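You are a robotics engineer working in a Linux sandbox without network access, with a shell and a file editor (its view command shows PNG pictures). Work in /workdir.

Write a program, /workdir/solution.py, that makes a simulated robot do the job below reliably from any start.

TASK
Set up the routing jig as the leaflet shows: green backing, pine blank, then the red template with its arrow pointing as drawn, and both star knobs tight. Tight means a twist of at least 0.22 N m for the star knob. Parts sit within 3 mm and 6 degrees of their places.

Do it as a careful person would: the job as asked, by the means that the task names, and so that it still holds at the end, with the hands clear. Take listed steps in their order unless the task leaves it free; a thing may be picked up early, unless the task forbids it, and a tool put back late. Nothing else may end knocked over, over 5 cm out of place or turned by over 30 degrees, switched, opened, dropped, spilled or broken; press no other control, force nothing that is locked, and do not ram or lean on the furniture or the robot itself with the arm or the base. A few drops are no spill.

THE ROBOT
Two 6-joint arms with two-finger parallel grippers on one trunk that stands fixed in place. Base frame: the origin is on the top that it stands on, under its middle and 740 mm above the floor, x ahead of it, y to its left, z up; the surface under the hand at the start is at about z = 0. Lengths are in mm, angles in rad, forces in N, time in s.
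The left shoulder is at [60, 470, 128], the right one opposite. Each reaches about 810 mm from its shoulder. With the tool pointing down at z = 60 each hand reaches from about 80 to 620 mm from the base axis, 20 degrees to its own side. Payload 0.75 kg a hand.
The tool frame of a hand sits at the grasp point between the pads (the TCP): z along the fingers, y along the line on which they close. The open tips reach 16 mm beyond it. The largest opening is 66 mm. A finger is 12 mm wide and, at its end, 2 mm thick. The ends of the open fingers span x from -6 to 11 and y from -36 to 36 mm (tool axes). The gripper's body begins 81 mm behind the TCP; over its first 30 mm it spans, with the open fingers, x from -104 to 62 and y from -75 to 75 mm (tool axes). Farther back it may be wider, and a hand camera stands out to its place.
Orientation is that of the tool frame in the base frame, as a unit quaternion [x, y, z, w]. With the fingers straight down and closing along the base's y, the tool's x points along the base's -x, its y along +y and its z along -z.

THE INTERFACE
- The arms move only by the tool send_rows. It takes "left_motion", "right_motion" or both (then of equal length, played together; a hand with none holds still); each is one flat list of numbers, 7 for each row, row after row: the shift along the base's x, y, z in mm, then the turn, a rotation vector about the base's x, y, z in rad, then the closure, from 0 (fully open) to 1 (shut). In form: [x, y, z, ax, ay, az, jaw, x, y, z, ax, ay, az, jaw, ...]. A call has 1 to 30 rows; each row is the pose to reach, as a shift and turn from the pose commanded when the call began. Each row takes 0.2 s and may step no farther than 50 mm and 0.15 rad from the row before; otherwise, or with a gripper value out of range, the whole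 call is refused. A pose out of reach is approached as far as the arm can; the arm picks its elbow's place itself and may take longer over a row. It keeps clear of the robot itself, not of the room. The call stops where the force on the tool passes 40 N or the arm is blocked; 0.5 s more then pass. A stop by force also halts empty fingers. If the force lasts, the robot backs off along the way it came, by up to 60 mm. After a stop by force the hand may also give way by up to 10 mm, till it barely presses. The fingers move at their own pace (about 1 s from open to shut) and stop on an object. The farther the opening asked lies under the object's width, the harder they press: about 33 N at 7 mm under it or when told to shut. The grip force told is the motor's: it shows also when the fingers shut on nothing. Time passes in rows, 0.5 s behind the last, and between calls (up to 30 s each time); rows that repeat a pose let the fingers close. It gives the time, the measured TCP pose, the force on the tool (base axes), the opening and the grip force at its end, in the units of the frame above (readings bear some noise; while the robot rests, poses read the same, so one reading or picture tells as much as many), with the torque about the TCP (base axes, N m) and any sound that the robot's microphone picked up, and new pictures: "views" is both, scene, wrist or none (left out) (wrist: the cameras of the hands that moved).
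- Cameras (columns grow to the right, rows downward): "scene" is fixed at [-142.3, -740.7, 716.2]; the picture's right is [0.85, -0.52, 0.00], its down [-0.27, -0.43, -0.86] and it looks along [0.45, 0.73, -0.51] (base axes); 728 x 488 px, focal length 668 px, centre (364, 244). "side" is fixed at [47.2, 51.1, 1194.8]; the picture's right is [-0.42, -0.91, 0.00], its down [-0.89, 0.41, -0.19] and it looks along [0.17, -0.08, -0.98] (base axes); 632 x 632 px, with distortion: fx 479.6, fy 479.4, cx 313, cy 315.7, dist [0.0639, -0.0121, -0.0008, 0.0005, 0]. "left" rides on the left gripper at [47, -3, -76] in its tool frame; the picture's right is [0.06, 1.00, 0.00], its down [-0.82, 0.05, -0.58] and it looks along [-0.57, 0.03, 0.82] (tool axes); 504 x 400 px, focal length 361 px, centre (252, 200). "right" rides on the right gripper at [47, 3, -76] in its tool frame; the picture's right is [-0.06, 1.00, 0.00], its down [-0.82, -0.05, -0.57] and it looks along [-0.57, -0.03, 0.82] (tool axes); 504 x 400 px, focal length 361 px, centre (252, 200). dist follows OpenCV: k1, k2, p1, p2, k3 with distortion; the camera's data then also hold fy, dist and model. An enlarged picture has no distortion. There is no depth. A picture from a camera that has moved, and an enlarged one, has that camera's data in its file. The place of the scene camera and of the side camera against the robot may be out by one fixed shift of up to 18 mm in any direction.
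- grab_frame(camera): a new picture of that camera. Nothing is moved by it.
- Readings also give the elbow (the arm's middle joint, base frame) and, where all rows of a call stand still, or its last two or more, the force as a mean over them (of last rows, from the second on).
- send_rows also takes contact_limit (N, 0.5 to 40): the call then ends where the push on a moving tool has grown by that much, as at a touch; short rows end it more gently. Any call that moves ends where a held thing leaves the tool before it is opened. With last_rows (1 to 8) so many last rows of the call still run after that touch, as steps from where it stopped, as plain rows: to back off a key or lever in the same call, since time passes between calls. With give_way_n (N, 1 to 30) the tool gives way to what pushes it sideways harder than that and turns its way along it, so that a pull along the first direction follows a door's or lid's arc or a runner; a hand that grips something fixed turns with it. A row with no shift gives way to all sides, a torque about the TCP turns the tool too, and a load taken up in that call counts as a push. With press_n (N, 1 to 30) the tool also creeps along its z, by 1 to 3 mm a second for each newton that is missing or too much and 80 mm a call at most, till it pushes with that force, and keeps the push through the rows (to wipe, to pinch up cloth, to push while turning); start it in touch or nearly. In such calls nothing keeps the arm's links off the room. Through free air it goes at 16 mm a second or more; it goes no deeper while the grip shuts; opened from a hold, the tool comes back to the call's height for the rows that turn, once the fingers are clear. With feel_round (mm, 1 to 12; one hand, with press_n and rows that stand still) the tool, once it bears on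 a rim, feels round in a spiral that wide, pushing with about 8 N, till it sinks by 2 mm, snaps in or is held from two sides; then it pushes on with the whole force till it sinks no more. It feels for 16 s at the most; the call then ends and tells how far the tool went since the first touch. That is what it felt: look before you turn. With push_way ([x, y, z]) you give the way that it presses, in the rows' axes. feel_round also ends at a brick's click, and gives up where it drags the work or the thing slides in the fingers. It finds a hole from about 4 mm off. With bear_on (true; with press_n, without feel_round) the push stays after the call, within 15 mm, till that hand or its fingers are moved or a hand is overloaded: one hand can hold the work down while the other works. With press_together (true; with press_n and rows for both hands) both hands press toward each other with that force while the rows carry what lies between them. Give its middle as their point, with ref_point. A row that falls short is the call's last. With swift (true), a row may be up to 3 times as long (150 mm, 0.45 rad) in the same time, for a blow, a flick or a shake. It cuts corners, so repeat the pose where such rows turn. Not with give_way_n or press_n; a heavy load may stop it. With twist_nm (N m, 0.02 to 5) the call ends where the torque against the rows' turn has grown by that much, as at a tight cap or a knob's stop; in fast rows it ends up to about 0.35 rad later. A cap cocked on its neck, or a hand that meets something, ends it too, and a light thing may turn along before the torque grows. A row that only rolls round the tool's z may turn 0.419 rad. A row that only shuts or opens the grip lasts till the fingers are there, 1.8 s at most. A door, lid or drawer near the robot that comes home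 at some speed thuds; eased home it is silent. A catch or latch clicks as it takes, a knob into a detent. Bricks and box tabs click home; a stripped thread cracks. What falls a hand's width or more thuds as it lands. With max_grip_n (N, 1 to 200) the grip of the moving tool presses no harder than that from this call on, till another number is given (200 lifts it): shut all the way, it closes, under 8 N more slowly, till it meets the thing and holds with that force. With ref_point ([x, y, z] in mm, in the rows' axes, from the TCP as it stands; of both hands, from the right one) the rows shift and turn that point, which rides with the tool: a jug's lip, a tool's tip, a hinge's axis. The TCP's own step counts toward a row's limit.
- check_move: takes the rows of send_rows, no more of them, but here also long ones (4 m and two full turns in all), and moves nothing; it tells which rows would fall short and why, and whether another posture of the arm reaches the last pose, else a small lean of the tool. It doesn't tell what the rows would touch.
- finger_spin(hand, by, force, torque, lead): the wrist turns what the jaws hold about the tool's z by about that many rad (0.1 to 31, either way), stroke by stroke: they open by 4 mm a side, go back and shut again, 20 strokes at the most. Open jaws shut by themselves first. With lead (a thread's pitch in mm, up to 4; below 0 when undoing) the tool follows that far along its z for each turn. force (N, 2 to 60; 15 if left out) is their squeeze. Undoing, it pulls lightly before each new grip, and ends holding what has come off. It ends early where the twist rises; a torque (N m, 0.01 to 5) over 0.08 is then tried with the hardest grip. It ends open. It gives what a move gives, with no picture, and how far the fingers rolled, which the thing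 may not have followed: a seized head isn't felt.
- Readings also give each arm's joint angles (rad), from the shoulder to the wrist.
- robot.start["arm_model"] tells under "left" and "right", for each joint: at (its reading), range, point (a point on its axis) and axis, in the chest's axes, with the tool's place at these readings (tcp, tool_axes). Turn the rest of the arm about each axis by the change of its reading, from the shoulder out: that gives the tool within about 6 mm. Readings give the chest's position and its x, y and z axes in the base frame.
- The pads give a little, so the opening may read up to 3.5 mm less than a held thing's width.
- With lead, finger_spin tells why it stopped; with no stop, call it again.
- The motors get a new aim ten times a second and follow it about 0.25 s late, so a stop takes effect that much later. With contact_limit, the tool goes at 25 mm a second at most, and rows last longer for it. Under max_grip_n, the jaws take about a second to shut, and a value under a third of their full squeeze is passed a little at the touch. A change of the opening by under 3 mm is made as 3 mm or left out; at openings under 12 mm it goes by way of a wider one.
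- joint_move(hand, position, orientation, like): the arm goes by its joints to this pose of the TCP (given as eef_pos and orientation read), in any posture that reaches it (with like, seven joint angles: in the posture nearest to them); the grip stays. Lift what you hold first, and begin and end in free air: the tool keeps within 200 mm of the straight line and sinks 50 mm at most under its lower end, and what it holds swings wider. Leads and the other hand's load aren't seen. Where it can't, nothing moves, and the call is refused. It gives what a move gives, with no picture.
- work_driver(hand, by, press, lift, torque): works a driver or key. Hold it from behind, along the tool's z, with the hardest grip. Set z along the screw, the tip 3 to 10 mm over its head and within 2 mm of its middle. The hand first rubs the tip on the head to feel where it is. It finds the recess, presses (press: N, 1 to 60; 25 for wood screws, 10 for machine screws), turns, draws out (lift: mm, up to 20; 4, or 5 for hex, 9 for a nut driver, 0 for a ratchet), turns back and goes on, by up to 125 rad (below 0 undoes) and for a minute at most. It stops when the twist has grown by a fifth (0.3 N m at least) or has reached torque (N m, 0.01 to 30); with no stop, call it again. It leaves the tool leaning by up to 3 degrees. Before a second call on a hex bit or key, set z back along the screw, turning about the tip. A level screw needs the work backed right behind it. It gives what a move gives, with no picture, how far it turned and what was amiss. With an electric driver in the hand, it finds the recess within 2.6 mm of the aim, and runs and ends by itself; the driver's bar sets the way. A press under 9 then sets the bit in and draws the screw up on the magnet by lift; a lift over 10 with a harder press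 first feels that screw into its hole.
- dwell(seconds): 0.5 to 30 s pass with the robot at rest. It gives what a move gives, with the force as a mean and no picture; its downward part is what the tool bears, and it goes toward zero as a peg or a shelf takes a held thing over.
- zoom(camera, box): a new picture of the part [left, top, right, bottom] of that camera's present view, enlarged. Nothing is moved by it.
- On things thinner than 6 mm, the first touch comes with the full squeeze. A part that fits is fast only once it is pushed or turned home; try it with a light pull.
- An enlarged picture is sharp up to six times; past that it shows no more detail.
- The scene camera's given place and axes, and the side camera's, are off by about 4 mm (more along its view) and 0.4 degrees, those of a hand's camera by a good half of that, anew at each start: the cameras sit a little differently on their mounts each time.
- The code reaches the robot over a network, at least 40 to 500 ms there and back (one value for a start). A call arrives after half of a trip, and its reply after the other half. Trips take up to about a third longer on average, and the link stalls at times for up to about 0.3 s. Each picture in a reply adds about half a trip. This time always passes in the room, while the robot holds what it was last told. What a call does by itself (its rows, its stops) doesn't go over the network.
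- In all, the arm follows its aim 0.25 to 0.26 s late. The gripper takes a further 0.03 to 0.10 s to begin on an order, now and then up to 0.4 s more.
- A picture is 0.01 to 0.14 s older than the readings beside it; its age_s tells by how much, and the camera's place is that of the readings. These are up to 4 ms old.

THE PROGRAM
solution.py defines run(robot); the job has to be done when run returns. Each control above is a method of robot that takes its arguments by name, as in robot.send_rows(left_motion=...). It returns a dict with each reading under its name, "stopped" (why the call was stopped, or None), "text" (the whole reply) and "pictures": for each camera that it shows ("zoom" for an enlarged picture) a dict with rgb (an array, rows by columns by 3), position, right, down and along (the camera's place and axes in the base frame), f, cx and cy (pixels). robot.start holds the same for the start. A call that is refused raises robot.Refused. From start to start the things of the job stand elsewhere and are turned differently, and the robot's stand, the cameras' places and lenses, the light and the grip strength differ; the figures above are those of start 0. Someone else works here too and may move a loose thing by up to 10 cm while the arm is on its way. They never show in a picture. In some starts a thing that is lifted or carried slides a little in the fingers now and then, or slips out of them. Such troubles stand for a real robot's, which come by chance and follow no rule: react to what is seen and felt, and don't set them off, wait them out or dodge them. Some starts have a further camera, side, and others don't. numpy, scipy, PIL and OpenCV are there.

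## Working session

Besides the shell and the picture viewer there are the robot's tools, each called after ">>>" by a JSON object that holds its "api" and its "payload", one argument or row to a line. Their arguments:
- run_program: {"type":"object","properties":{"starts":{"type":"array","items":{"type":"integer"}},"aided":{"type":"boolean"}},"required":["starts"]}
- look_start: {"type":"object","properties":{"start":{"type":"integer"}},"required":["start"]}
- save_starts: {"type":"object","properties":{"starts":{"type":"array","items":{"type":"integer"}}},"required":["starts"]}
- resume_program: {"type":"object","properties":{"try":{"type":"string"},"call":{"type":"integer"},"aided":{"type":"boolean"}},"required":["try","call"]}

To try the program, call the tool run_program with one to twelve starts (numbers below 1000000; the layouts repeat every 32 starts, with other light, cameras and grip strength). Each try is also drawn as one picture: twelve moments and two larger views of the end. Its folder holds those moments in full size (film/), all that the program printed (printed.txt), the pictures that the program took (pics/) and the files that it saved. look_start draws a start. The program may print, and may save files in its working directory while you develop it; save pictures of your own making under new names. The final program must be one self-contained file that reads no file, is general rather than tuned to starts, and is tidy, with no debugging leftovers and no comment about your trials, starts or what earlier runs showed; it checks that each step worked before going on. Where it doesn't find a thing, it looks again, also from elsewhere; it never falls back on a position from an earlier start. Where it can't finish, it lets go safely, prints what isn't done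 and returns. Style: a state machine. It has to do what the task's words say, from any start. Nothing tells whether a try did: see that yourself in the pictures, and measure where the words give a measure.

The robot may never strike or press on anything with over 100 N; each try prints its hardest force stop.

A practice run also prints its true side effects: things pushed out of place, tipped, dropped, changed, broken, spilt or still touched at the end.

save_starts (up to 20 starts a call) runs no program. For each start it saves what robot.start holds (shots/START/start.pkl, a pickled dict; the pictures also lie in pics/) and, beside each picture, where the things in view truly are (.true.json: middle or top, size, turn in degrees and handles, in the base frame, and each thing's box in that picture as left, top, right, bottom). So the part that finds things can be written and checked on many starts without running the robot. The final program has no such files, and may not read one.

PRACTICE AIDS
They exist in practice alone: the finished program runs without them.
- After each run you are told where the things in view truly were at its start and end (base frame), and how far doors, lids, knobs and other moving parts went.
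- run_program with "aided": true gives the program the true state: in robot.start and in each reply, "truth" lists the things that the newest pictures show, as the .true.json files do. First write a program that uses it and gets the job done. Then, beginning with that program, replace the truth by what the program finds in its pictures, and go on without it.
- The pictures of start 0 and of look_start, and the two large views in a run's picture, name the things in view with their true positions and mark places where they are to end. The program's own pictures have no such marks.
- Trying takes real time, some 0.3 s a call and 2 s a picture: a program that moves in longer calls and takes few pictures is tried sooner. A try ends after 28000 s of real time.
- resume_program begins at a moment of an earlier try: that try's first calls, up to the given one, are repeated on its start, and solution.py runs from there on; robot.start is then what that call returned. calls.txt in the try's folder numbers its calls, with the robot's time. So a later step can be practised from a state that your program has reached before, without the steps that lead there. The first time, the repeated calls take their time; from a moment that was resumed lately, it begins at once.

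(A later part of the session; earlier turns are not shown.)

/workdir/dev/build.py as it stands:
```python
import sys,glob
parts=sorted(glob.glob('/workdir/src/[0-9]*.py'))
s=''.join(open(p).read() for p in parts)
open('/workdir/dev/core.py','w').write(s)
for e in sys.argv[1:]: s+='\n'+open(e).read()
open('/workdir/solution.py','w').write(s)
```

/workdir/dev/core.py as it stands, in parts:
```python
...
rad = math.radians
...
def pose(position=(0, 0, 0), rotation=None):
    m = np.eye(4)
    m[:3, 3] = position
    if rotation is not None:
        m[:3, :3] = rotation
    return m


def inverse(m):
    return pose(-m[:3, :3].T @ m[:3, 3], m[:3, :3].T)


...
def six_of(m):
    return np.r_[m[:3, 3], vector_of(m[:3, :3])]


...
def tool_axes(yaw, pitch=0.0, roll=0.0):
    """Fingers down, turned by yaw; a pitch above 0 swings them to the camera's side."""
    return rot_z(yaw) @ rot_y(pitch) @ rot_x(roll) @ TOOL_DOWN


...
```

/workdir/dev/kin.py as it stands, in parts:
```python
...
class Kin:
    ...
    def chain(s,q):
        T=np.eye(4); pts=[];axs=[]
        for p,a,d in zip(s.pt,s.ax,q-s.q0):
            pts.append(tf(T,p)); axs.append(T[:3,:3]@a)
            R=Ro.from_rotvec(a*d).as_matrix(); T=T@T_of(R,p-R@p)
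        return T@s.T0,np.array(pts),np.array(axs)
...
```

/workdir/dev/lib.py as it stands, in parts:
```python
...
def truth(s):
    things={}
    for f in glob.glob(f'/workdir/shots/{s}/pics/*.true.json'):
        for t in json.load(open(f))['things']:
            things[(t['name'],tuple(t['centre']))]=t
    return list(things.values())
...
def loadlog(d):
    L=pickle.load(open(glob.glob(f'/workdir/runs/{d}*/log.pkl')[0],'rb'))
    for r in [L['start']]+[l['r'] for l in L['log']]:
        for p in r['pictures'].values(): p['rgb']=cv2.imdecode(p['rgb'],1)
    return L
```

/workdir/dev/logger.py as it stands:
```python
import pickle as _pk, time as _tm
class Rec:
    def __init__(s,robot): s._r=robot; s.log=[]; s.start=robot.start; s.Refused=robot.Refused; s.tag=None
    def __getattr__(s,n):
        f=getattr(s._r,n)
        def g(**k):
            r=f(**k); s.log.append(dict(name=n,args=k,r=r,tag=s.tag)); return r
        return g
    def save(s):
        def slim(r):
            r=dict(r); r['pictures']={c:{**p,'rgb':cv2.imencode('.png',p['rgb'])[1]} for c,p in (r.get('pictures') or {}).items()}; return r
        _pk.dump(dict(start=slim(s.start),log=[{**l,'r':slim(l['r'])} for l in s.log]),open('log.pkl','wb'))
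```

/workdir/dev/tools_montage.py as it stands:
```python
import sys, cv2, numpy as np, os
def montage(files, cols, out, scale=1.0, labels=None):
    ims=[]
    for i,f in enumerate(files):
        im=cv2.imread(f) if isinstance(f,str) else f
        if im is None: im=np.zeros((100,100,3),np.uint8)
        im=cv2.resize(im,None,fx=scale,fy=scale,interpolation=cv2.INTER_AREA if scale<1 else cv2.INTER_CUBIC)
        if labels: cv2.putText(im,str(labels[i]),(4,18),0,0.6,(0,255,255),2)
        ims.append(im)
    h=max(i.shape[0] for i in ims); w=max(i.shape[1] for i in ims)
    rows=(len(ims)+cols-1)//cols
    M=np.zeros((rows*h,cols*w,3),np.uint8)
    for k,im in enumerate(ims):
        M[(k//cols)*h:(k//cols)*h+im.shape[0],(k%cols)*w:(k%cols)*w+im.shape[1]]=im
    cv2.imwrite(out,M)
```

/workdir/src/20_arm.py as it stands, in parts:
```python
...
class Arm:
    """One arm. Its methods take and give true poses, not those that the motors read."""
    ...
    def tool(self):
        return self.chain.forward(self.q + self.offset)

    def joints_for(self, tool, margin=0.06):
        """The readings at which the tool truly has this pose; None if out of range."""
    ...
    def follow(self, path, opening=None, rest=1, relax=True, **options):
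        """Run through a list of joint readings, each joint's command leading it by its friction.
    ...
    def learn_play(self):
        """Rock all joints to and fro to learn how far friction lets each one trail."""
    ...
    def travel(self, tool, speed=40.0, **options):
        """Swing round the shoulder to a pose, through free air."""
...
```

```bash
cd /workdir/dev; python3 -c "
from lib import *
ab={'aluminum fence':'F','fiberboard backing':'G','pine blank':'B','arrow template':'T','stop peg':'p','spacer collar':'c','star knob':'k','peg holder':'H','routing jig leaflet':'L','pane stand':'S'}
names=set()
for s in range(32):
    T=truth(s); names|={t['name'] for t in T}
    o=[]
    for n in ab:
        for t in T:
            if t['name']==n:
                c=t['centre']; o.append('%s%d,%d'%(ab[n],c[0],c[1])+('/%d'%t['yaw'] if ab[n] in 'FGBTL' else '')+(' t%d'%t['tilt'] if t['tilt'] else '')+(' z%d'%t['foot_top_z'][0] if t['foot_top_z'][0]>0 and ab[n]!='T' else ''))
    b=[t for t in T if 'base' in t['name']]
    print(s,[t['centre'][:2] for t in b],' '.join(o))
print(names)
"
```

```text
0 [] F166,99/-113 G541,512/-5 B306,-65/-179 T374,423/-6 p472,271 p489,192 c279,145 c412,496 k230,448 k259,321
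1 [] F350,-28/-1 z9 G363,498/-10 B196,-168/8 T362,377/-2 p177,7 p119,8 c196,214 c452,268 k166,304 k109,222 H350,-5 S358,-230
2 [] F125,116/43 G485,483/-176 B304,-133/5 T381,373/-5 p230,-19 p408,-83 c153,380 c190,-45 k462,200 k123,-7 H348,-10 L595,173/-90 S358,-230
3 [] F281,83/10 z9 G348,605/120 B157,-11/-174 T263,466/2 p421,478 p370,393 c239,545 c22,293 k134,289 k390,296
4 [] F433,-1/2 z9 G444,499/-65 B327,-140/-7 T398,378/0 p225,205 p308,18 c226,100 c197,165 k257,318 k494,119 H433,22 L646,202/-89 S408,-230
5 [] F163,199/122 G268,523/12 B303,-114/-7 T338,374/-10 p448,256 p197,-169 c87,93 c225,268 k179,326 k195,68 H348,-10 L587,160/-87 S358,-230
6 [] F278,23/2 z9 G385,548/133 B213,-91/-5 T348,428/0 p191,191 p409,395 t29 c183,176 c109,138 k245,359 k124,339
7 [] F195,154/-19 t3 G302,496/163 B364,-133/1 T309,391/-2 p148,-46 p444,267 t90 c97,1 c118,159 k200,2 k439,84 H348,-10 L592,160/-90 S358,-230
8 [] F428,36/4 z9 G351,562/-9 B462,-74/-15 T263,406/26 p527,276 p217,-63 c497,236 c299,-17 k136,220 k498,327
9 [] F187,279/-113 G409,490/142 B265,-117/6 T398,378/0 p556,-69 p205,101 c229,152 c252,307 k127,44 k296,81 H398,-10 S408,-230
10 [] F411,240/170 z7 G406,588/-161 B444,-31/19 T408,475/-5 p173,37 p218,361 c254,278 c174,236 k200,419 k255,120
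11 [] F165,94/9 G538,489/126 B432,-98/5 T348,418/8 p249,210 p311,279 c98,268 c287,-79 k219,268 k159,153
12 [] F93,30/-102 G356,506/178 B347,-104/2 T327,407/5 p169,185 p353,330 c198,346 c189,149 k447,216 k190,291
13 [] F473,-21/-90 G377,502/1 B221,-112/0 T290,404/-1 p336,-92 p443,133 c419,363 c241,158 k189,116 k178,204 H348,-10 L592,195/-90 S358,-230
14 [] F192,-29/89 t90 G442,242/-86 B356,-138/5 T370,410/-1 p462,24 p248,-103 t90 c446,25 c229,384 k211,190 k178,272 H307,-22 L593,176/-89 S358,-230
15 [] F417,15/-1 z9 G396,513/-5 B342,-103/-3 T284,428/2 p257,87 p506,272 c438,600 c448,413 k205,131 k204,236 H418,38 L651,272/-89 S408,-180
16 [] F421,6/-8 z9 G222,523/68 B248,-104/-11 T397,419/-5 p267,143 p365,-98 c429,602 c153,95 k256,361 k250,296 H424,29 S408,-180
17 [] F425,-24/5 z9 G435,481/169 B175,-122/-176 T392,366/0 p515,311 p232,12 c182,7 c204,161 k289,261 k265,178 H423,-1 S408,-230
18 [] F152,176/0 G264,493/47 B268,-105/-2 T338,365/3 p151,115 p103,128 c420,300 c198,42 k228,245 k141,304
19 [] F213,125/-129 t5 G244,521/170 B422,-124/-4 T374,382/2 p214,230 p468,-5 c448,140 c257,172 k213,394 k115,202 H348,-10 L592,195/-90 S358,-230
20 [] F373,-30/-3 z9 G385,476/18 B388,-146/4 T378,377/-4 p123,80 p207,109 c444,315 c212,346 k447,165 k217,228 H374,-7 S358,-230
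21 [] F173,188/-6 G296,508/-130 B395,-154/1 T364,374/-6 p112,79 p488,-64 c113,261 c462,134 k438,237 k202,86 H348,-10 L592,195/-90 S358,-230
22 [] F173,-63/82 G286,481/-24 B362,-139/12 T323,380/0 p451,222 p439,161 c195,120 c227,197 k205,267 k182,57 H348,-10 L598,240/-90 S358,-230
23 [] F140,158/51 G338,496/-17 B360,-110/8 T255,375/11 p438,116 p232,169 c215,26 c174,93 k437,251 k197,-41
24 [] F325,76/-32 t2 z4 G277,521/159 B525,-118/-4 T333,419/2 p502,253 p256,-79 c495,417 c230,171 k274,328 k133,183 H398,-10 S408,-230
25 [] F457,-114/-94 G432,500/174 B331,-108/6 T280,419/1 p159,69 p434,235 c439,329 c167,313 k205,217 k98,214 H348,-10 L589,110/-89 S358,-230
26 [] F260,48/80 G330,498/-72 B326,-123/178 T398,378/0 p482,257 p468,320 c415,439 c197,63 k531,530 k133,285
27 [] F173,-3/-46 G379,490/140 B380,-122/-12 T348,375/-2 p362,43 p150,263 c447,308 c439,250 k197,237 k140,154
28 [] F359,-25/7 z9 G397,499/-30 B507,-164/-144 T348,378/0 p177,178 p159,270 c465,379 c460,194 k201,383 k120,128
29 [] F415,8/-100 z9 G346,547/12 B206,67/13 T383,457/-2 p294,216 p257,292 c225,451 c475,375 k198,373 k296,-42
30 [] F341,-24/14 z9 G413,502/53 B389,-126/10 T335,365/2 p231,182 p451,169 c463,120 c269,433 k189,346 k454,239
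31 [] F122,155/-2 G382,537/-10 B378,-123/163 T345,385/-5 p324,58 p107,-24 c222,72 c169,362 k239,245 k163,232
{'pane stand', 'peg holder', 'thumb nut', 'pine blank', 'scrap tray', 'arrow template', 'lantern frame', 'star knob', 'spacer collar', 'template rest', 'cracked pane', 'fiberboard backing', 'stop peg', 'lantern roof', 'amber pane', 'lantern leaflet', 'routing jig leaflet', 'aluminum fence'}
```

```bash
cd /workdir; cat > dev/exp4.py <<'EOF'
SURVEY={'left':[((260,300,300),-20,0),((380,470,300),150,25),((330,260,230),80,5),((400,330,290),-170,20),((300,330,220),-100,0),((190,190,310),-170,20),((260,110,290),-100,5),((190,310,260),-50,-5)],
'right':[((230,-130,270),60,0),((400,-130,280),-110,25),((300,-30,220),115,-10),((380,-70,240),170,10),((230,-20,230),10,0,20)]}
def run(robot):
    R=Rec(robot); L=Arm(R,'left'); Rt=Arm(R,'right')
    out=open('out.txt','w')
    def say(*a): print(*a,file=out,flush=True)
    def view(a,p,yaw,pitch,roll=0,**k):
        T=pose(p,tool_axes(rad(yaw),rad(pitch),rad(roll)))
        if a.joints_for(T) is None: say('unreachable',a.side,p); return
        R.tag='view'; r=a.travel(T,views='wrist',**k)
        say(a.side,p,np.round(a.tool[:3,3]-T[:3,3],1),np.round(np.degrees(six_of(inverse(T)@a.tool)[3:]),2),r['stopped'],r['time'])
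    def up(a):
        T=a.tool; d=T[:3,3]-a.chain.shoulder; r=np.hypot(*d[:2]); k=min(1,400/r)
        a.travel(pose(a.chain.shoulder+[d[0]*k,d[1]*k,300-128],T[:3,:3]))
    try:
        up(Rt); Rt.travel(pose([280,-380,310],tool_axes(0))); Rt.learn_play(); say(Rt.play)
        up(L); L.learn_play(); say(L.play)
        for v in SURVEY['left']: view(L,*v)
        R.tag='fingers'
        for w in (56,32,20,12,0): L.follow([L.q],opening=w,rest=3,views='wrist'); say(w,L.width)
        L.travel(pose([240,470,310],tool_axes(0)),opening=66)
        for v in SURVEY['right']: view(Rt,*v)
    finally: R.save()
EOF
python3 dev/build.py dev/logger.py dev/exp4.py
```

```text
(no output)
```

>>> {"api": "run_program", "payload": {
  "starts": [7,14,10,3,26,24]
}}

```text
start 7: the program ran to its end; ended at 98 s after 36 calls; force stops 0; side effects: none; picture: runs/008_start7/film.png
truly, at the start (base frame, mm): aluminum fence middle [195.0, 154.0, 21.0], turned -19.0 degrees; fiberboard backing middle [302.0, 496.0, 6.0], turned 163.0 degrees; pine blank middle [364.0, -133.0, 10.0], turned 1.0 degrees; arrow template middle [309.0, 391.0, 16.0], turned -2.0 degrees; stop peg middle [148.0, -46.0, 20.0], turned 113.0 degrees; spacer collar middle [97.0, 1.0, 5.0], turned 172.0 degrees; stop peg middle [444.0, 267.0, 6.0], turned 89.0 degrees; spacer collar middle [118.0, 159.0, 5.0], turned 120.0 degrees; star knob middle [200.0, 2.0, 12.0], turned 164.0 degrees; star knob middle [439.0, 84.0, 12.0], turned -95.0 degrees; peg holder middle [348.0, -10.0, 10.0], turned -90.0 degrees; cracked pane middle [358.0, -233.0, 67.0], turned 0.0 degrees; pane stand middle [358.0, -230.0, 15.0], turned 0.0 degrees; template rest middle [309.0, 391.0, 6.0], turned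 -2.0 degrees; routing jig leaflet middle [592.0, 160.0, 133.0], turned -90.0 degrees; lantern roof middle [328.0, -405.0, 165.0], turned -90.0 degrees
truly, at the end (base frame, mm): aluminum fence middle [195.0, 154.0, 21.0], turned -19.0 degrees; fiberboard backing middle [302.0, 496.0, 6.0], turned 163.0 degrees; pine blank middle [364.0, -133.0, 10.0], turned 1.0 degrees; arrow template middle [309.0, 391.0, 16.0], turned -2.0 degrees; stop peg middle [148.0, -46.0, 20.0], turned 113.0 degrees; spacer collar middle [97.0, 1.0, 5.0], turned 172.0 degrees; stop peg middle [444.0, 267.0, 6.0], turned 89.0 degrees; spacer collar middle [118.0, 159.0, 5.0], turned 120.0 degrees; star knob middle [200.0, 2.0, 12.0], turned 164.0 degrees; star knob middle [439.0, 84.0, 12.0], turned -95.0 degrees; peg holder middle [348.0, -10.0, 10.0], turned -90.0 degrees; cracked pane middle [358.0, -233.0, 67.0], turned 0.0 degrees; template rest middle [309.0, 391.0, 6.0], turned -2.0 degrees; pane stand middle [358.0, -230.0, 15.0], turned 0.0 degrees; lantern roof middle [328.0, -405.0, 165.0], turned -90.0 degrees; routing jig leaflet middle [592.0, 160.0, 133.0], turned -90.0 degrees

start 14: the program ran to its end; ended at 95 s after 36 calls; force stops 0; side effects: none; picture: runs/008_start14/film.png
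truly, at the start (base frame, mm): aluminum fence middle [192.0, -29.0, 10.0], turned 89.0 degrees; fiberboard backing middle [442.0, 242.0, 6.0], turned -86.0 degrees; pine blank middle [356.0, -138.0, 10.0], turned 5.0 degrees; arrow template middle [370.0, 410.0, 16.0], turned -1.0 degrees; stop peg middle [462.0, 24.0, 20.0], turned -109.0 degrees; spacer collar middle [446.0, 25.0, 5.0], turned -175.0 degrees; stop peg middle [248.0, -103.0, 6.0], turned 16.0 degrees; spacer collar middle [229.0, 384.0, 5.0], turned -167.0 degrees; star knob middle [211.0, 190.0, 12.0], turned 177.0 degrees; star knob middle [178.0, 272.0, 12.0], turned 109.0 degrees; cracked pane middle [358.0, -233.0, 67.0], turned 0.0 degrees; peg holder middle [307.0, -22.0, 10.0], turned -91.0 degrees; pane stand middle [358.0, -230.0, 15.0], turned 0.0 degrees; routing jig leaflet middle [593.0, 176.0, 133.0], turned -89.0 degrees; amber pane middle [328.0, -359.0, 78.0], turned -180.0 degrees; lantern roof middle [328.0, -405.0, 165.0], turned -90.0 degrees
truly, at the end (base frame, mm): aluminum fence middle [192.0, -29.0, 10.0], turned 89.0 degrees; fiberboard backing middle [442.0, 242.0, 6.0], turned -86.0 degrees; pine blank middle [356.0, -138.0, 10.0], turned 5.0 degrees; arrow template middle [370.0, 410.0, 16.0], turned -1.0 degrees; stop peg middle [462.0, 24.0, 20.0], turned -109.0 degrees; spacer collar middle [446.0, 25.0, 5.0], turned -175.0 degrees; stop peg middle [248.0, -103.0, 6.0], turned 16.0 degrees; spacer collar middle [229.0, 384.0, 5.0], turned -167.0 degrees; star knob middle [211.0, 190.0, 12.0], turned 177.0 degrees; star knob middle [178.0, 272.0, 12.0], turned 109.0 degrees; peg holder middle [307.0, -22.0, 10.0], turned -91.0 degrees; cracked pane middle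 [358.0, -233.0, 67.0], turned 0.0 degrees; pane stand middle [358.0, -230.0, 15.0], turned 0.0 degrees; template rest middle [370.0, 410.0, 6.0], turned -1.0 degrees; thumb nut middle [282.0, -359.0, 149.0], turned -90.0 degrees; amber pane middle [328.0, -359.0, 78.0], turned -180.0 degrees

start 10: the program ran to its end; ended at 94 s after 36 calls; force stops 0; side effects: none; picture: runs/008_start10/film.png
truly, at the start (base frame, mm): aluminum fence middle [411.0, 240.0, 25.0], turned 170.0 degrees; fiberboard backing middle [406.0, 588.0, 6.0], turned -161.0 degrees; pine blank middle [444.0, -31.0, 10.0], turned 19.0 degrees; arrow template middle [408.0, 475.0, 16.0], turned -5.0 degrees; stop peg middle [173.0, 37.0, 20.0], turned 106.0 degrees; spacer collar middle [254.0, 278.0, 5.0], turned 160.0 degrees; stop peg middle [218.0, 361.0, 20.0], turned -102.0 degrees; spacer collar middle [174.0, 236.0, 5.0], turned 109.0 degrees; star knob middle [200.0, 419.0, 12.0], turned -153.0 degrees; star knob middle [255.0, 120.0, 12.0], turned -8.0 degrees; thumb nut middle [424.0, -351.0, 149.0], turned -90.0 degrees; amber pane middle [378.0, -351.0, 78.0], turned 0.0 degrees; lantern roof middle [378.0, -305.0, 165.0], turned -90.0 degrees; scrap tray middle [408.0, -540.0, 13.0], turned -90.0 degrees; amber pane middle [332.0, -305.0, 78.0], turned -90.0 degrees; thumb nut middle [332.0, -259.0, 149.0], turned -90.0 degrees
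truly, at the end (base frame, mm): aluminum fence middle [411.0, 240.0, 25.0], turned 170.0 degrees; fiberboard backing middle [406.0, 588.0, 6.0], turned -161.0 degrees; pine blank middle [444.0, -31.0, 10.0], turned 19.0 degrees; arrow template middle [408.0, 475.0, 16.0], turned -5.0 degrees; stop peg middle [173.0, 37.0, 20.0], turned 106.0 degrees; spacer collar middle [254.0, 278.0, 5.0], turned 160.0 degrees; stop peg middle [218.0, 361.0, 20.0], turned -102.0 degrees; spacer collar middle [174.0, 236.0, 5.0], turned 109.0 degrees; star knob middle [200.0, 419.0, 12.0], turned -153.0 degrees; star knob middle [255.0, 120.0, 12.0], turned -8.0 degrees; cracked pane middle [408.0, -133.0, 67.0], turned 0.0 degrees; thumb nut middle [332.0, -259.0, 149.0], turned -90.0 degrees; pane stand middle [408.0, -130.0, 15.0], turned 0.0 degrees; peg holder middle [398.0, 90.0, 10.0], turned -90.0 degrees; amber pane middle [378.0, -259.0, 78.0], turned -180.0 degrees; lantern roof middle [378.0, -305.0, 165.0], turned -90.0 degrees

start 3: the program ran to its end; ended at 103 s after 36 calls; force stops 0; side effects: none; picture: runs/008_start3/film.png
truly, at the start (base frame, mm): aluminum fence middle [281.0, 83.0, 27.0], turned 10.0 degrees; fiberboard backing middle [348.0, 605.0, 6.0], turned 120.0 degrees; pine blank middle [157.0, -11.0, 10.0], turned -174.0 degrees; arrow template middle [263.0, 466.0, 16.0], turned 2.0 degrees; stop peg middle [421.0, 478.0, 20.0], turned 146.0 degrees; spacer collar middle [239.0, 545.0, 5.0], turned -130.0 degrees; stop peg middle [370.0, 393.0, 20.0], turned -162.0 degrees; spacer collar middle [22.0, 293.0, 5.0], turned 85.0 degrees; star knob middle [134.0, 289.0, 12.0], turned -67.0 degrees; star knob middle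 [390.0, 296.0, 12.0], turned 0.0 degrees; thumb nut middle [324.0, -351.0, 149.0], turned -90.0 degrees; lantern leaflet middle [542.0, -455.0, 133.0], turned -90.0 degrees; lantern roof middle [278.0, -305.0, 165.0], turned -90.0 degrees; scrap tray middle [308.0, -540.0, 13.0], turned -90.0 degrees; lantern frame middle [278.0, -305.0, 76.0], turned -90.0 degrees; amber pane middle [232.0, -305.0, 78.0], turned -90.0 degrees
truly, at the end (base frame, mm): aluminum fence middle [281.0, 83.0, 27.0], turned 10.0 degrees; fiberboard backing middle [348.0, 605.0, 6.0], turned 120.0 degrees; pine blank middle [157.0, -11.0, 10.0], turned -174.0 degrees; arrow template middle [263.0, 466.0, 16.0], turned 2.0 degrees; stop peg middle [421.0, 478.0, 20.0], turned 146.0 degrees; spacer collar middle [239.0, 545.0, 5.0], turned -130.0 degrees; stop peg middle [370.0, 393.0, 20.0], turned -162.0 degrees; spacer collar middle [22.0, 293.0, 5.0], turned 85.0 degrees; star knob middle [134.0, 289.0, 12.0], turned -67.0 degrees; star knob middle [390.0, 296.0, 12.0], turned 0.0 degrees; cracked pane middle [308.0, -133.0, 67.0], turned 0.0 degrees; peg holder middle [277.0, 106.0, 10.0], turned -80.0 degrees; pane stand middle [308.0, -130.0, 15.0], turned 0.0 degrees; thumb nut middle [232.0, -259.0, 149.0], turned -90.0 degrees; lantern roof middle [278.0, -305.0, 165.0], turned -90.0 degrees; template rest middle [263.0, 466.0, 6.0], turned 2.0 degrees

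start 26: the program ran to its end; ended at 89 s after 36 calls; force stops 0; side effects: none; picture: runs/008_start26/film.png
truly, at the start (base frame, mm): aluminum fence middle [260.0, 48.0, 18.0], turned 80.0 degrees; fiberboard backing middle [330.0, 498.0, 6.0], turned -72.0 degrees; pine blank middle [326.0, -123.0, 10.0], turned 178.0 degrees; arrow template middle [398.0, 378.0, 16.0], turned 0.0 degrees; stop peg middle [482.0, 257.0, 20.0], turned 44.0 degrees; spacer collar middle [415.0, 439.0, 5.0], turned -149.0 degrees; stop peg middle [468.0, 320.0, 20.0], turned 31.0 degrees; spacer collar middle [197.0, 63.0, 5.0], turned -78.0 degrees; star knob middle [531.0, 530.0, 12.0], turned 85.0 degrees; star knob middle [133.0, 285.0, 12.0], turned -122.0 degrees; thumb nut middle [424.0, -451.0, 149.0], turned -90.0 degrees; lantern roof middle [378.0, -405.0, 165.0], turned -90.0 degrees; amber pane middle [378.0, -451.0, 78.0], turned 0.0 degrees; amber pane middle [332.0, -405.0, 78.0], turned -90.0 degrees; lantern frame middle [378.0, -405.0, 76.0], turned -90.0 degrees; scrap tray middle [408.0, -640.0, 13.0], turned -90.0 degrees
truly, at the end (base frame, mm): aluminum fence middle [260.0, 48.0, 18.0], turned 80.0 degrees; fiberboard backing middle [330.0, 498.0, 6.0], turned -72.0 degrees; pine blank middle [326.0, -123.0, 10.0], turned 178.0 degrees; arrow template middle [398.0, 378.0, 16.0], turned 0.0 degrees; stop peg middle [482.0, 257.0, 20.0], turned 44.0 degrees; spacer collar middle [415.0, 439.0, 5.0], turned -149.0 degrees; stop peg middle [468.0, 320.0, 20.0], turned 31.0 degrees; spacer collar middle [197.0, 63.0, 5.0], turned -78.0 degrees; star knob middle [531.0, 530.0, 12.0], turned 85.0 degrees; star knob middle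 [133.0, 285.0, 12.0], turned -122.0 degrees; peg holder middle [398.0, -10.0, 10.0], turned -90.0 degrees; cracked pane middle [408.0, -233.0, 67.0], turned 0.0 degrees; pane stand middle [408.0, -230.0, 15.0], turned 0.0 degrees; template rest middle [398.0, 378.0, 6.0], turned 0.0 degrees; thumb nut middle [332.0, -359.0, 149.0], turned -90.0 degrees; lantern roof middle [378.0, -405.0, 165.0], turned -90.0 degrees

start 24: the program ran to its end; ended at 97 s after 36 calls; force stops 0; side effects: none; picture: runs/008_start24/film.png
truly, at the start (base frame, mm): aluminum fence middle [325.0, 76.0, 25.0], turned -32.0 degrees; fiberboard backing middle [277.0, 521.0, 6.0], turned 159.0 degrees; pine blank middle [525.0, -118.0, 10.0], turned -4.0 degrees; arrow template middle [333.0, 419.0, 16.0], turned 2.0 degrees; stop peg middle [502.0, 253.0, 20.0], turned 174.0 degrees; spacer collar middle [495.0, 417.0, 5.0], turned -70.0 degrees; stop peg middle [256.0, -79.0, 20.0], turned -125.0 degrees; spacer collar middle [230.0, 171.0, 5.0], turned -42.0 degrees; star knob middle [274.0, 328.0, 12.0], turned -81.0 degrees; star knob middle [133.0, 183.0, 12.0], turned 138.0 degrees; peg holder middle [398.0, -10.0, 10.0], turned -90.0 degrees; cracked pane middle [408.0, -233.0, 67.0], turned 0.0 degrees; pane stand middle [408.0, -230.0, 15.0], turned 0.0 degrees; amber pane middle [378.0, -359.0, 78.0], turned -180.0 degrees; template rest middle [333.0, 419.0, 6.0], turned 2.0 degrees; lantern roof middle [378.0, -405.0, 165.0], turned -90.0 degrees
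truly, at the end (base frame, mm): aluminum fence middle [325.0, 76.0, 25.0], turned -32.0 degrees; fiberboard backing middle [277.0, 521.0, 6.0], turned 159.0 degrees; pine blank middle [525.0, -118.0, 10.0], turned -4.0 degrees; arrow template middle [333.0, 419.0, 16.0], turned 2.0 degrees; stop peg middle [502.0, 253.0, 20.0], turned 174.0 degrees; spacer collar middle [495.0, 417.0, 5.0], turned -70.0 degrees; stop peg middle [256.0, -79.0, 20.0], turned -125.0 degrees; spacer collar middle [230.0, 171.0, 5.0], turned -42.0 degrees; star knob middle [274.0, 328.0, 12.0], turned -81.0 degrees; star knob middle [133.0, 183.0, 12.0], turned 138.0 degrees; peg holder middle [398.0, -10.0, 10.0], turned -90.0 degrees; cracked pane middle [408.0, -233.0, 67.0], turned 0.0 degrees; template rest middle [333.0, 419.0, 6.0], turned 2.0 degrees; pane stand middle [408.0, -230.0, 15.0], turned 0.0 degrees; amber pane middle [378.0, -359.0, 78.0], turned -180.0 degrees; lantern roof middle [378.0, -405.0, 165.0], turned -90.0 degrees
```

```bash
cd /workdir/dev; cat ../runs/008_start7/out.txt; grep -h '^\[' ../runs/008*/out.txt; python3 -c "
from lib import *
L=loadlog('008_start7')
ims=[p['rgb'][...,::-1] for l in L['log'] if l['tag']=='view' for p in l['r']['pictures'].values()]
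montage(ims,4,'../tmp/a.png',0.8)
ims=[p['rgb'][...,::-1] for l in L['log'] if l['tag']=='fingers' for p in l['r']['pictures'].values()]
montage(ims,3,'../tmp/b.png',0.8)
"
```

```text
[0.00492467 0.00850696 0.00671819 0.00193271 0.00137762 0.00531813]
[0.00499907 0.00929119 0.00981861 0.00253309 0.00217944 0.00369275]
left (260, 300, 300) [-0.1 -1.4  1.8] [ 0.19 -0.06  0.02] None 21.2
left (380, 470, 300) [-1.4  0.5 -0.4] [ 0.27  0.01 -0.43] None 28.1
left (330, 260, 230) [-0.7  0.3  0.7] [ 0.01  0.21 -0.6 ] None 31.7
left (400, 330, 290) [0.4 0.1 1.7] [-0.09  0.33  0.12] None 41.9
left (300, 330, 220) [0.6 1.  0.4] [-0.14  0.37  0.33] None 45.5
left (190, 190, 310) [ 5.2  2.6 -3.9] [ 0.78 -0.93 -2.33] None 48.6
left (260, 110, 290) [-0.5 -2.7  1.7] [-0.26  0.19  0.46] None 52.2
left (190, 310, 260) [ 20.6 -40.2  -0.2] [-0.22  2.67  9.15] stopped in row 9 (left hand): the arm was blocked (upper arm on something outside); the commanded pose is now the measured one 54.8
56 56.2
32 32.0
20 20.2
12 11.9
0 0.0
right (230, -130, 270) [-1.3 -0.4  1.7] [-0.32 -0.52 -0.09] None 72.1
right (400, -130, 280) [2.3 1.  0.2] [-0.43  0.16  0.42] None 79.1
right (300, -30, 220) [-0.1  0.6  2.7] [ 0.24  0.17 -0.24] None 87.8
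right (380, -70, 240) [-0.7  2.   3.1] [ 0.37 -0.26 -0.2 ] None 91.0
right (230, -20, 230) [-0.5  0.9  0.3] [ 0.24 -0.34  0.07] None 97.9
[0.0062688  0.00725736 0.00906859 0.00160405 0.00253406 0.00586292]
[0.00400345 0.00764352 0.00888104 0.00402415 0.00112108 0.00492593]
[0.00302593 0.00776421 0.00939431 0.00300876 0.00198319 0.00417667]
[0.00368636 0.01049665 0.00923592 0.00295404 0.00412025 0.00690296]
[0.00297534 0.00875482 0.00761161 0.00452798 0.00139303 0.00384658]
[0.00625331 0.0101578  0.00663282 0.00319239 0.0005     0.00647263]
[0.00479049 0.00851681 0.00865365 0.00396679 0.00152094 0.00668131]
[0.00323866 0.00944118 0.00712718 0.0028166  0.0005     0.00549488]
[0.0056115  0.00926065 0.00795882 0.00471173 0.00148947 0.00679959]
[0.00270178 0.00907429 0.00857226 0.00413353 0.00184958 0.00524516]
[0.00492467 0.00850696 0.00671819 0.00193271 0.00137762 0.00531813]
[0.00499907 0.00929119 0.00981861 0.00253309 0.00217944 0.00369275]
```

View /workdir/tmp/a.png

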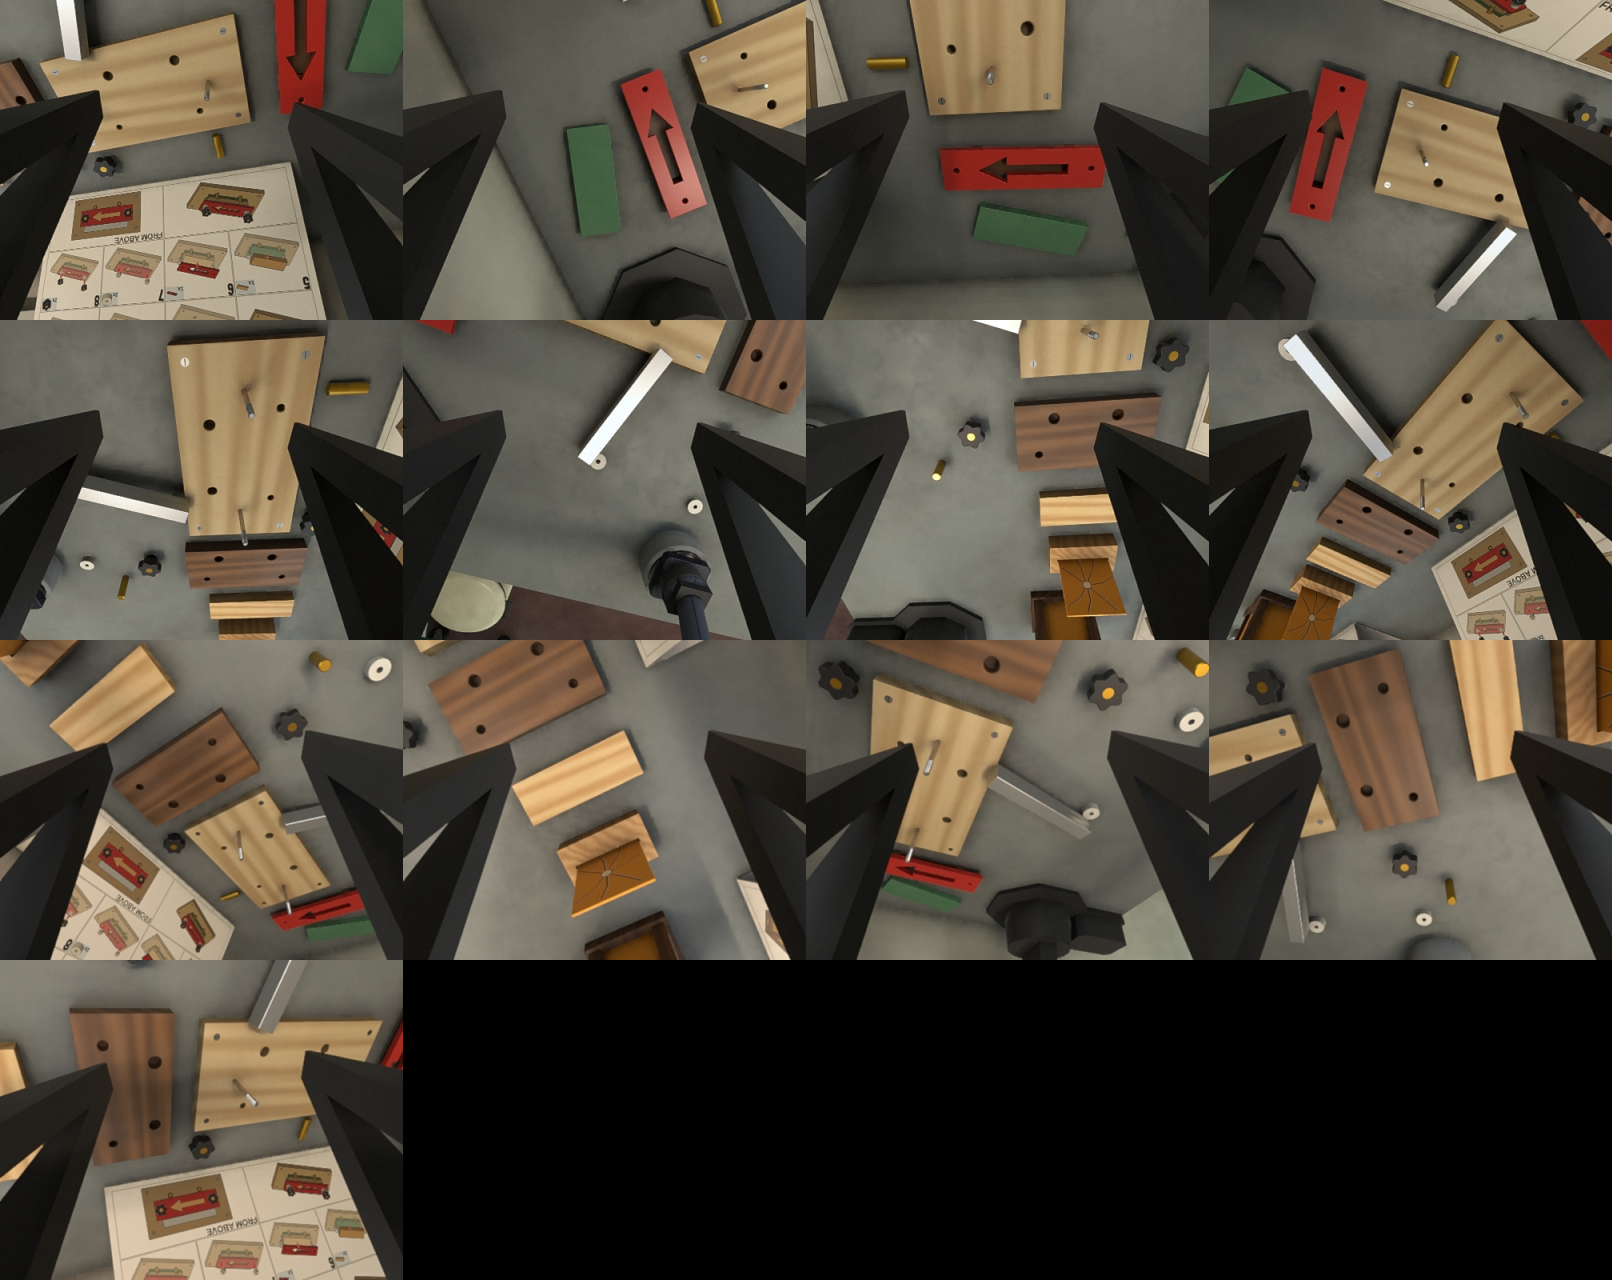

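View /workdir/tmp/b.png

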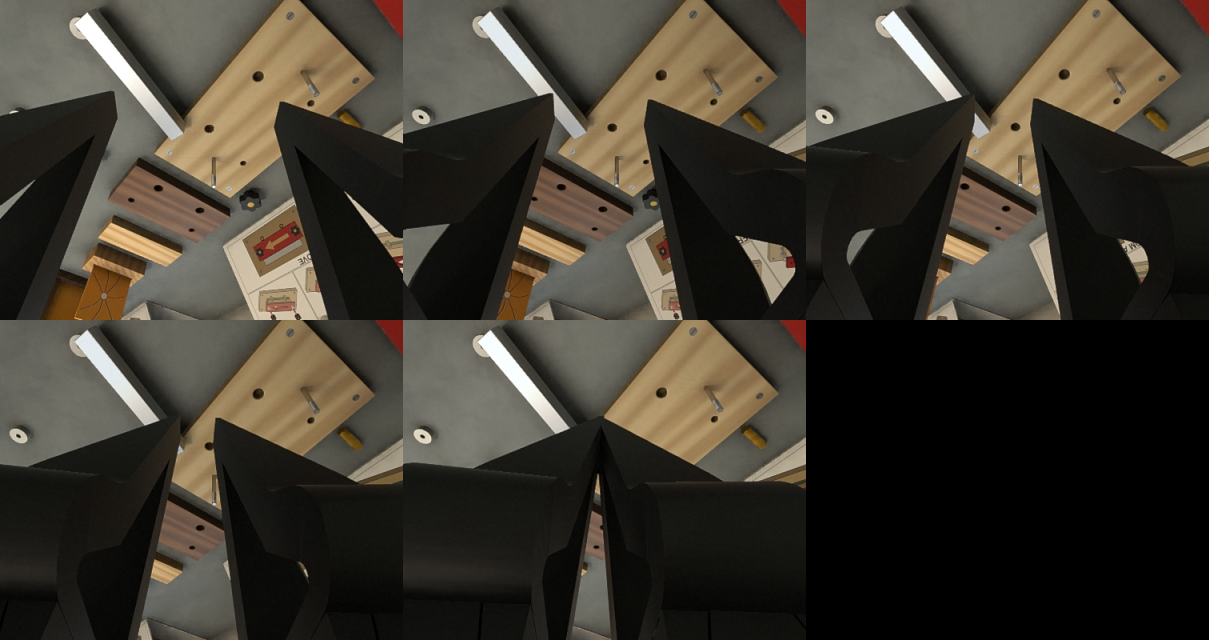

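```bash
cd /workdir/dev; grep -h -i 'stopped\|unreach' ../runs/008*/out.txt | cut -c1-150; python3 -c "
from lib import *
for s in (7,14,10,3,26,24):
  L=loadlog('008_start%d'%s)
  print(s,[ (np.round(l['r']['left_elbow']).tolist(), round(l['r']['left_joint angles'][1],2),'STOP' if l['r']['stopped'] else '') for l in L['log'] if l['tag']=='view' and 'left' in l['r']['pictures']][5:])
print(L['start']['arm_model']['left'])
"; ls ../runs/008_start7/film
```

```text
left (190, 310, 260) [ 13.3 -20.9 -17.4] [-0.3   5.69  4.66] stopped in row 9 (left hand): the arm was blocked (upper arm on something outside); the c
left (190, 310, 260) [ 19.  -36.4   2. ] [-0.57  2.29  8.18] stopped in row 9 (left hand): the arm was blocked (upper arm on something outside); the c
left (190, 310, 260) [ 19.  -39.8  -1.8] [-0.15  3.05  8.75] stopped in row 9 (left hand): the arm was blocked (upper arm on something outside); the c
left (190, 310, 260) [ 20.6 -40.2  -0.2] [-0.22  2.67  9.15] stopped in row 9 (left hand): the arm was blocked (upper arm on something outside); the c
7 [([61.0, 464.0, 434.0], -0.18, ''), ([125.0, 344.0, 399.0], 0.29, ''), ([27.0, 515.0, 429.0], -0.38, 'STOP')]
14 [([61.0, 465.0, 434.0], -0.18, ''), ([125.0, 344.0, 399.0], 0.29, ''), ([19.0, 522.0, 427.0], -0.41, 'STOP')]
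10 [([61.0, 466.0, 434.0], -0.18, ''), ([124.0, 345.0, 399.0], 0.28, ''), ([-5.0, 551.0, 416.0], -0.54, '')]
3 [([61.0, 465.0, 434.0], -0.18, ''), ([124.0, 346.0, 400.0], 0.28, ''), ([-5.0, 551.0, 416.0], -0.54, '')]
26 [([61.0, 465.0, 434.0], -0.18, ''), ([126.0, 343.0, 398.0], 0.29, ''), ([27.0, 515.0, 429.0], -0.38, 'STOP')]
24 [([61.0, 464.0, 434.0], -0.18, ''), ([125.0, 344.0, 399.0], 0.28, ''), ([24.0, 519.0, 428.0], -0.4, 'STOP')]
{'at': [0.85992, 0.01641, 0.0, 1.42576, 0.0014, 1.72002, 0.85678], 'range': [[-3.05433, 3.05433], [-1.81514, 1.22173], [0.0, 0.0], [0.03491, 3.10669], [-3.05433, 3.05433], [-1.8326, 2.19911], [-3.05433, 3.05433]], 'point': [[60.0, 470.0, -48.0], [60.0, 470.0, 0.0], [60.0, 470.0, 0.0], [102.1, 421.1, 299.0], [231.5, 270.8, 324.7], [296.2, 195.7, 337.5], [294.7, 197.2, 232.8]], 'axis': [[0.0, 0.0, -1.0], [0.7578, 0.6525, 0.0], [0.0, 0.0, 0.0], [0.7578, 0.6525, 0.0], [-0.6471, 0.7515, -0.1283], [0.7579, 0.6524, -0.0014], [0.0145, -0.0146, 0.9998]], 'slides': [False, False, False, False, False, False, False], 'tcp': [293.4, 198.6, 137.8], 'tool_axes': [[-0.9999, 0.0025, 0.0137], [0.0027, 0.9999, 0.0146], [-0.0137, 0.0146, -0.9998]]}
00_0s.png
01_6s.png
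02_19s.png
03_25s.png
04_32s.png
05_46s.png
06_52s.png
07_66s.png
08_72s.png
09_79s.png
10_95s.png
11_98s.png
```

View /workdir/runs/008_start7/film.png

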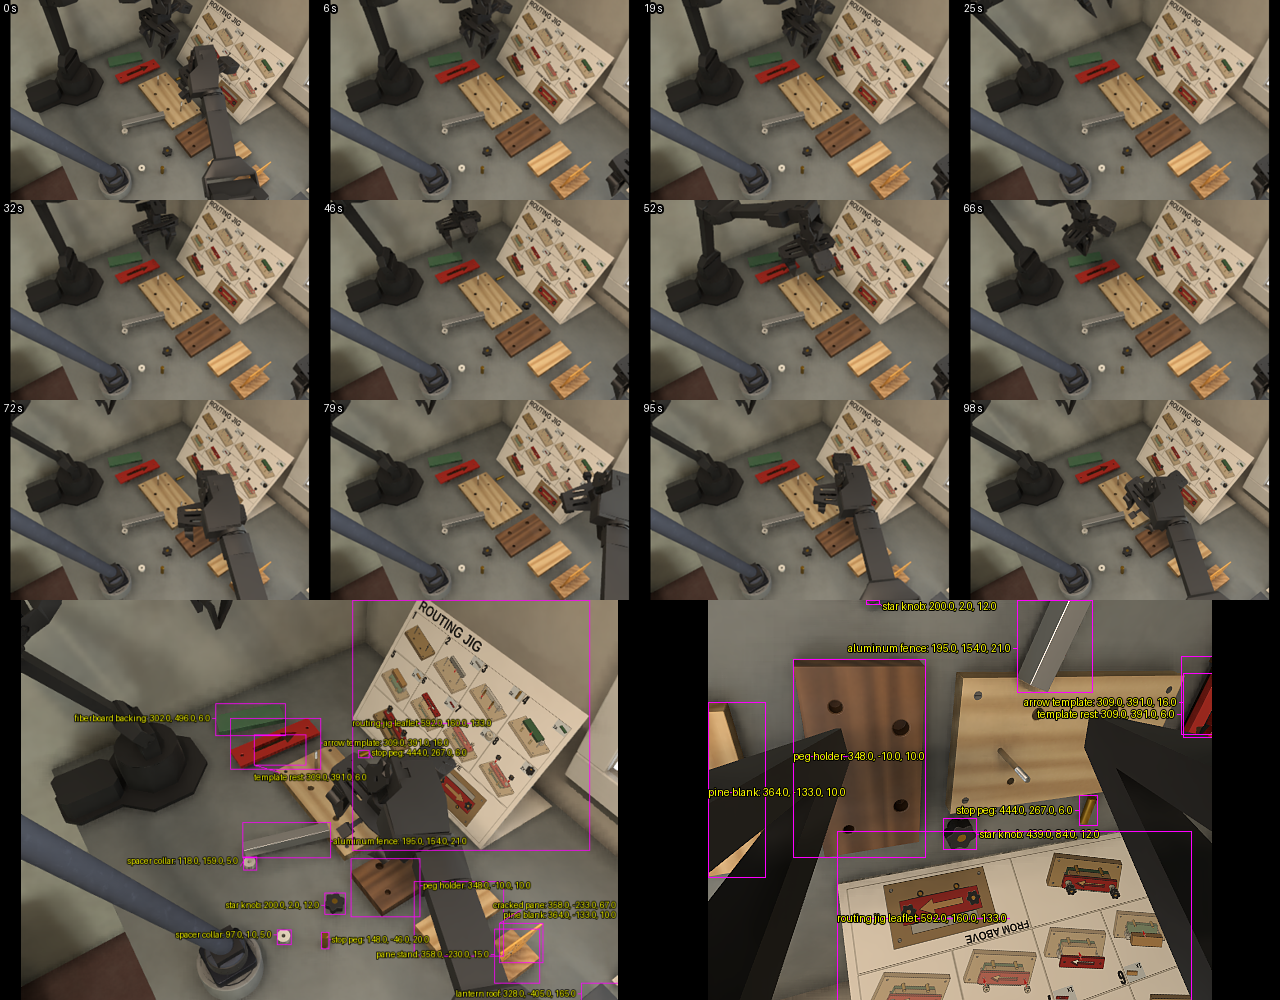

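```bash
cd /workdir/dev; python3 -c "
from lib import *
L=loadlog('008_start10')
ims=[p['rgb'][...,::-1] for l in L['log'] if l['tag']=='fingers' for p in l['r']['pictures'].values()]
g=lambda im:(255*(im/255.)**0.45).astype(np.uint8)
montage([g(ims[i]) for i in (0,1,3,4)],2,'../tmp/b.png',1.5)
"
```

```text
(no output)
```

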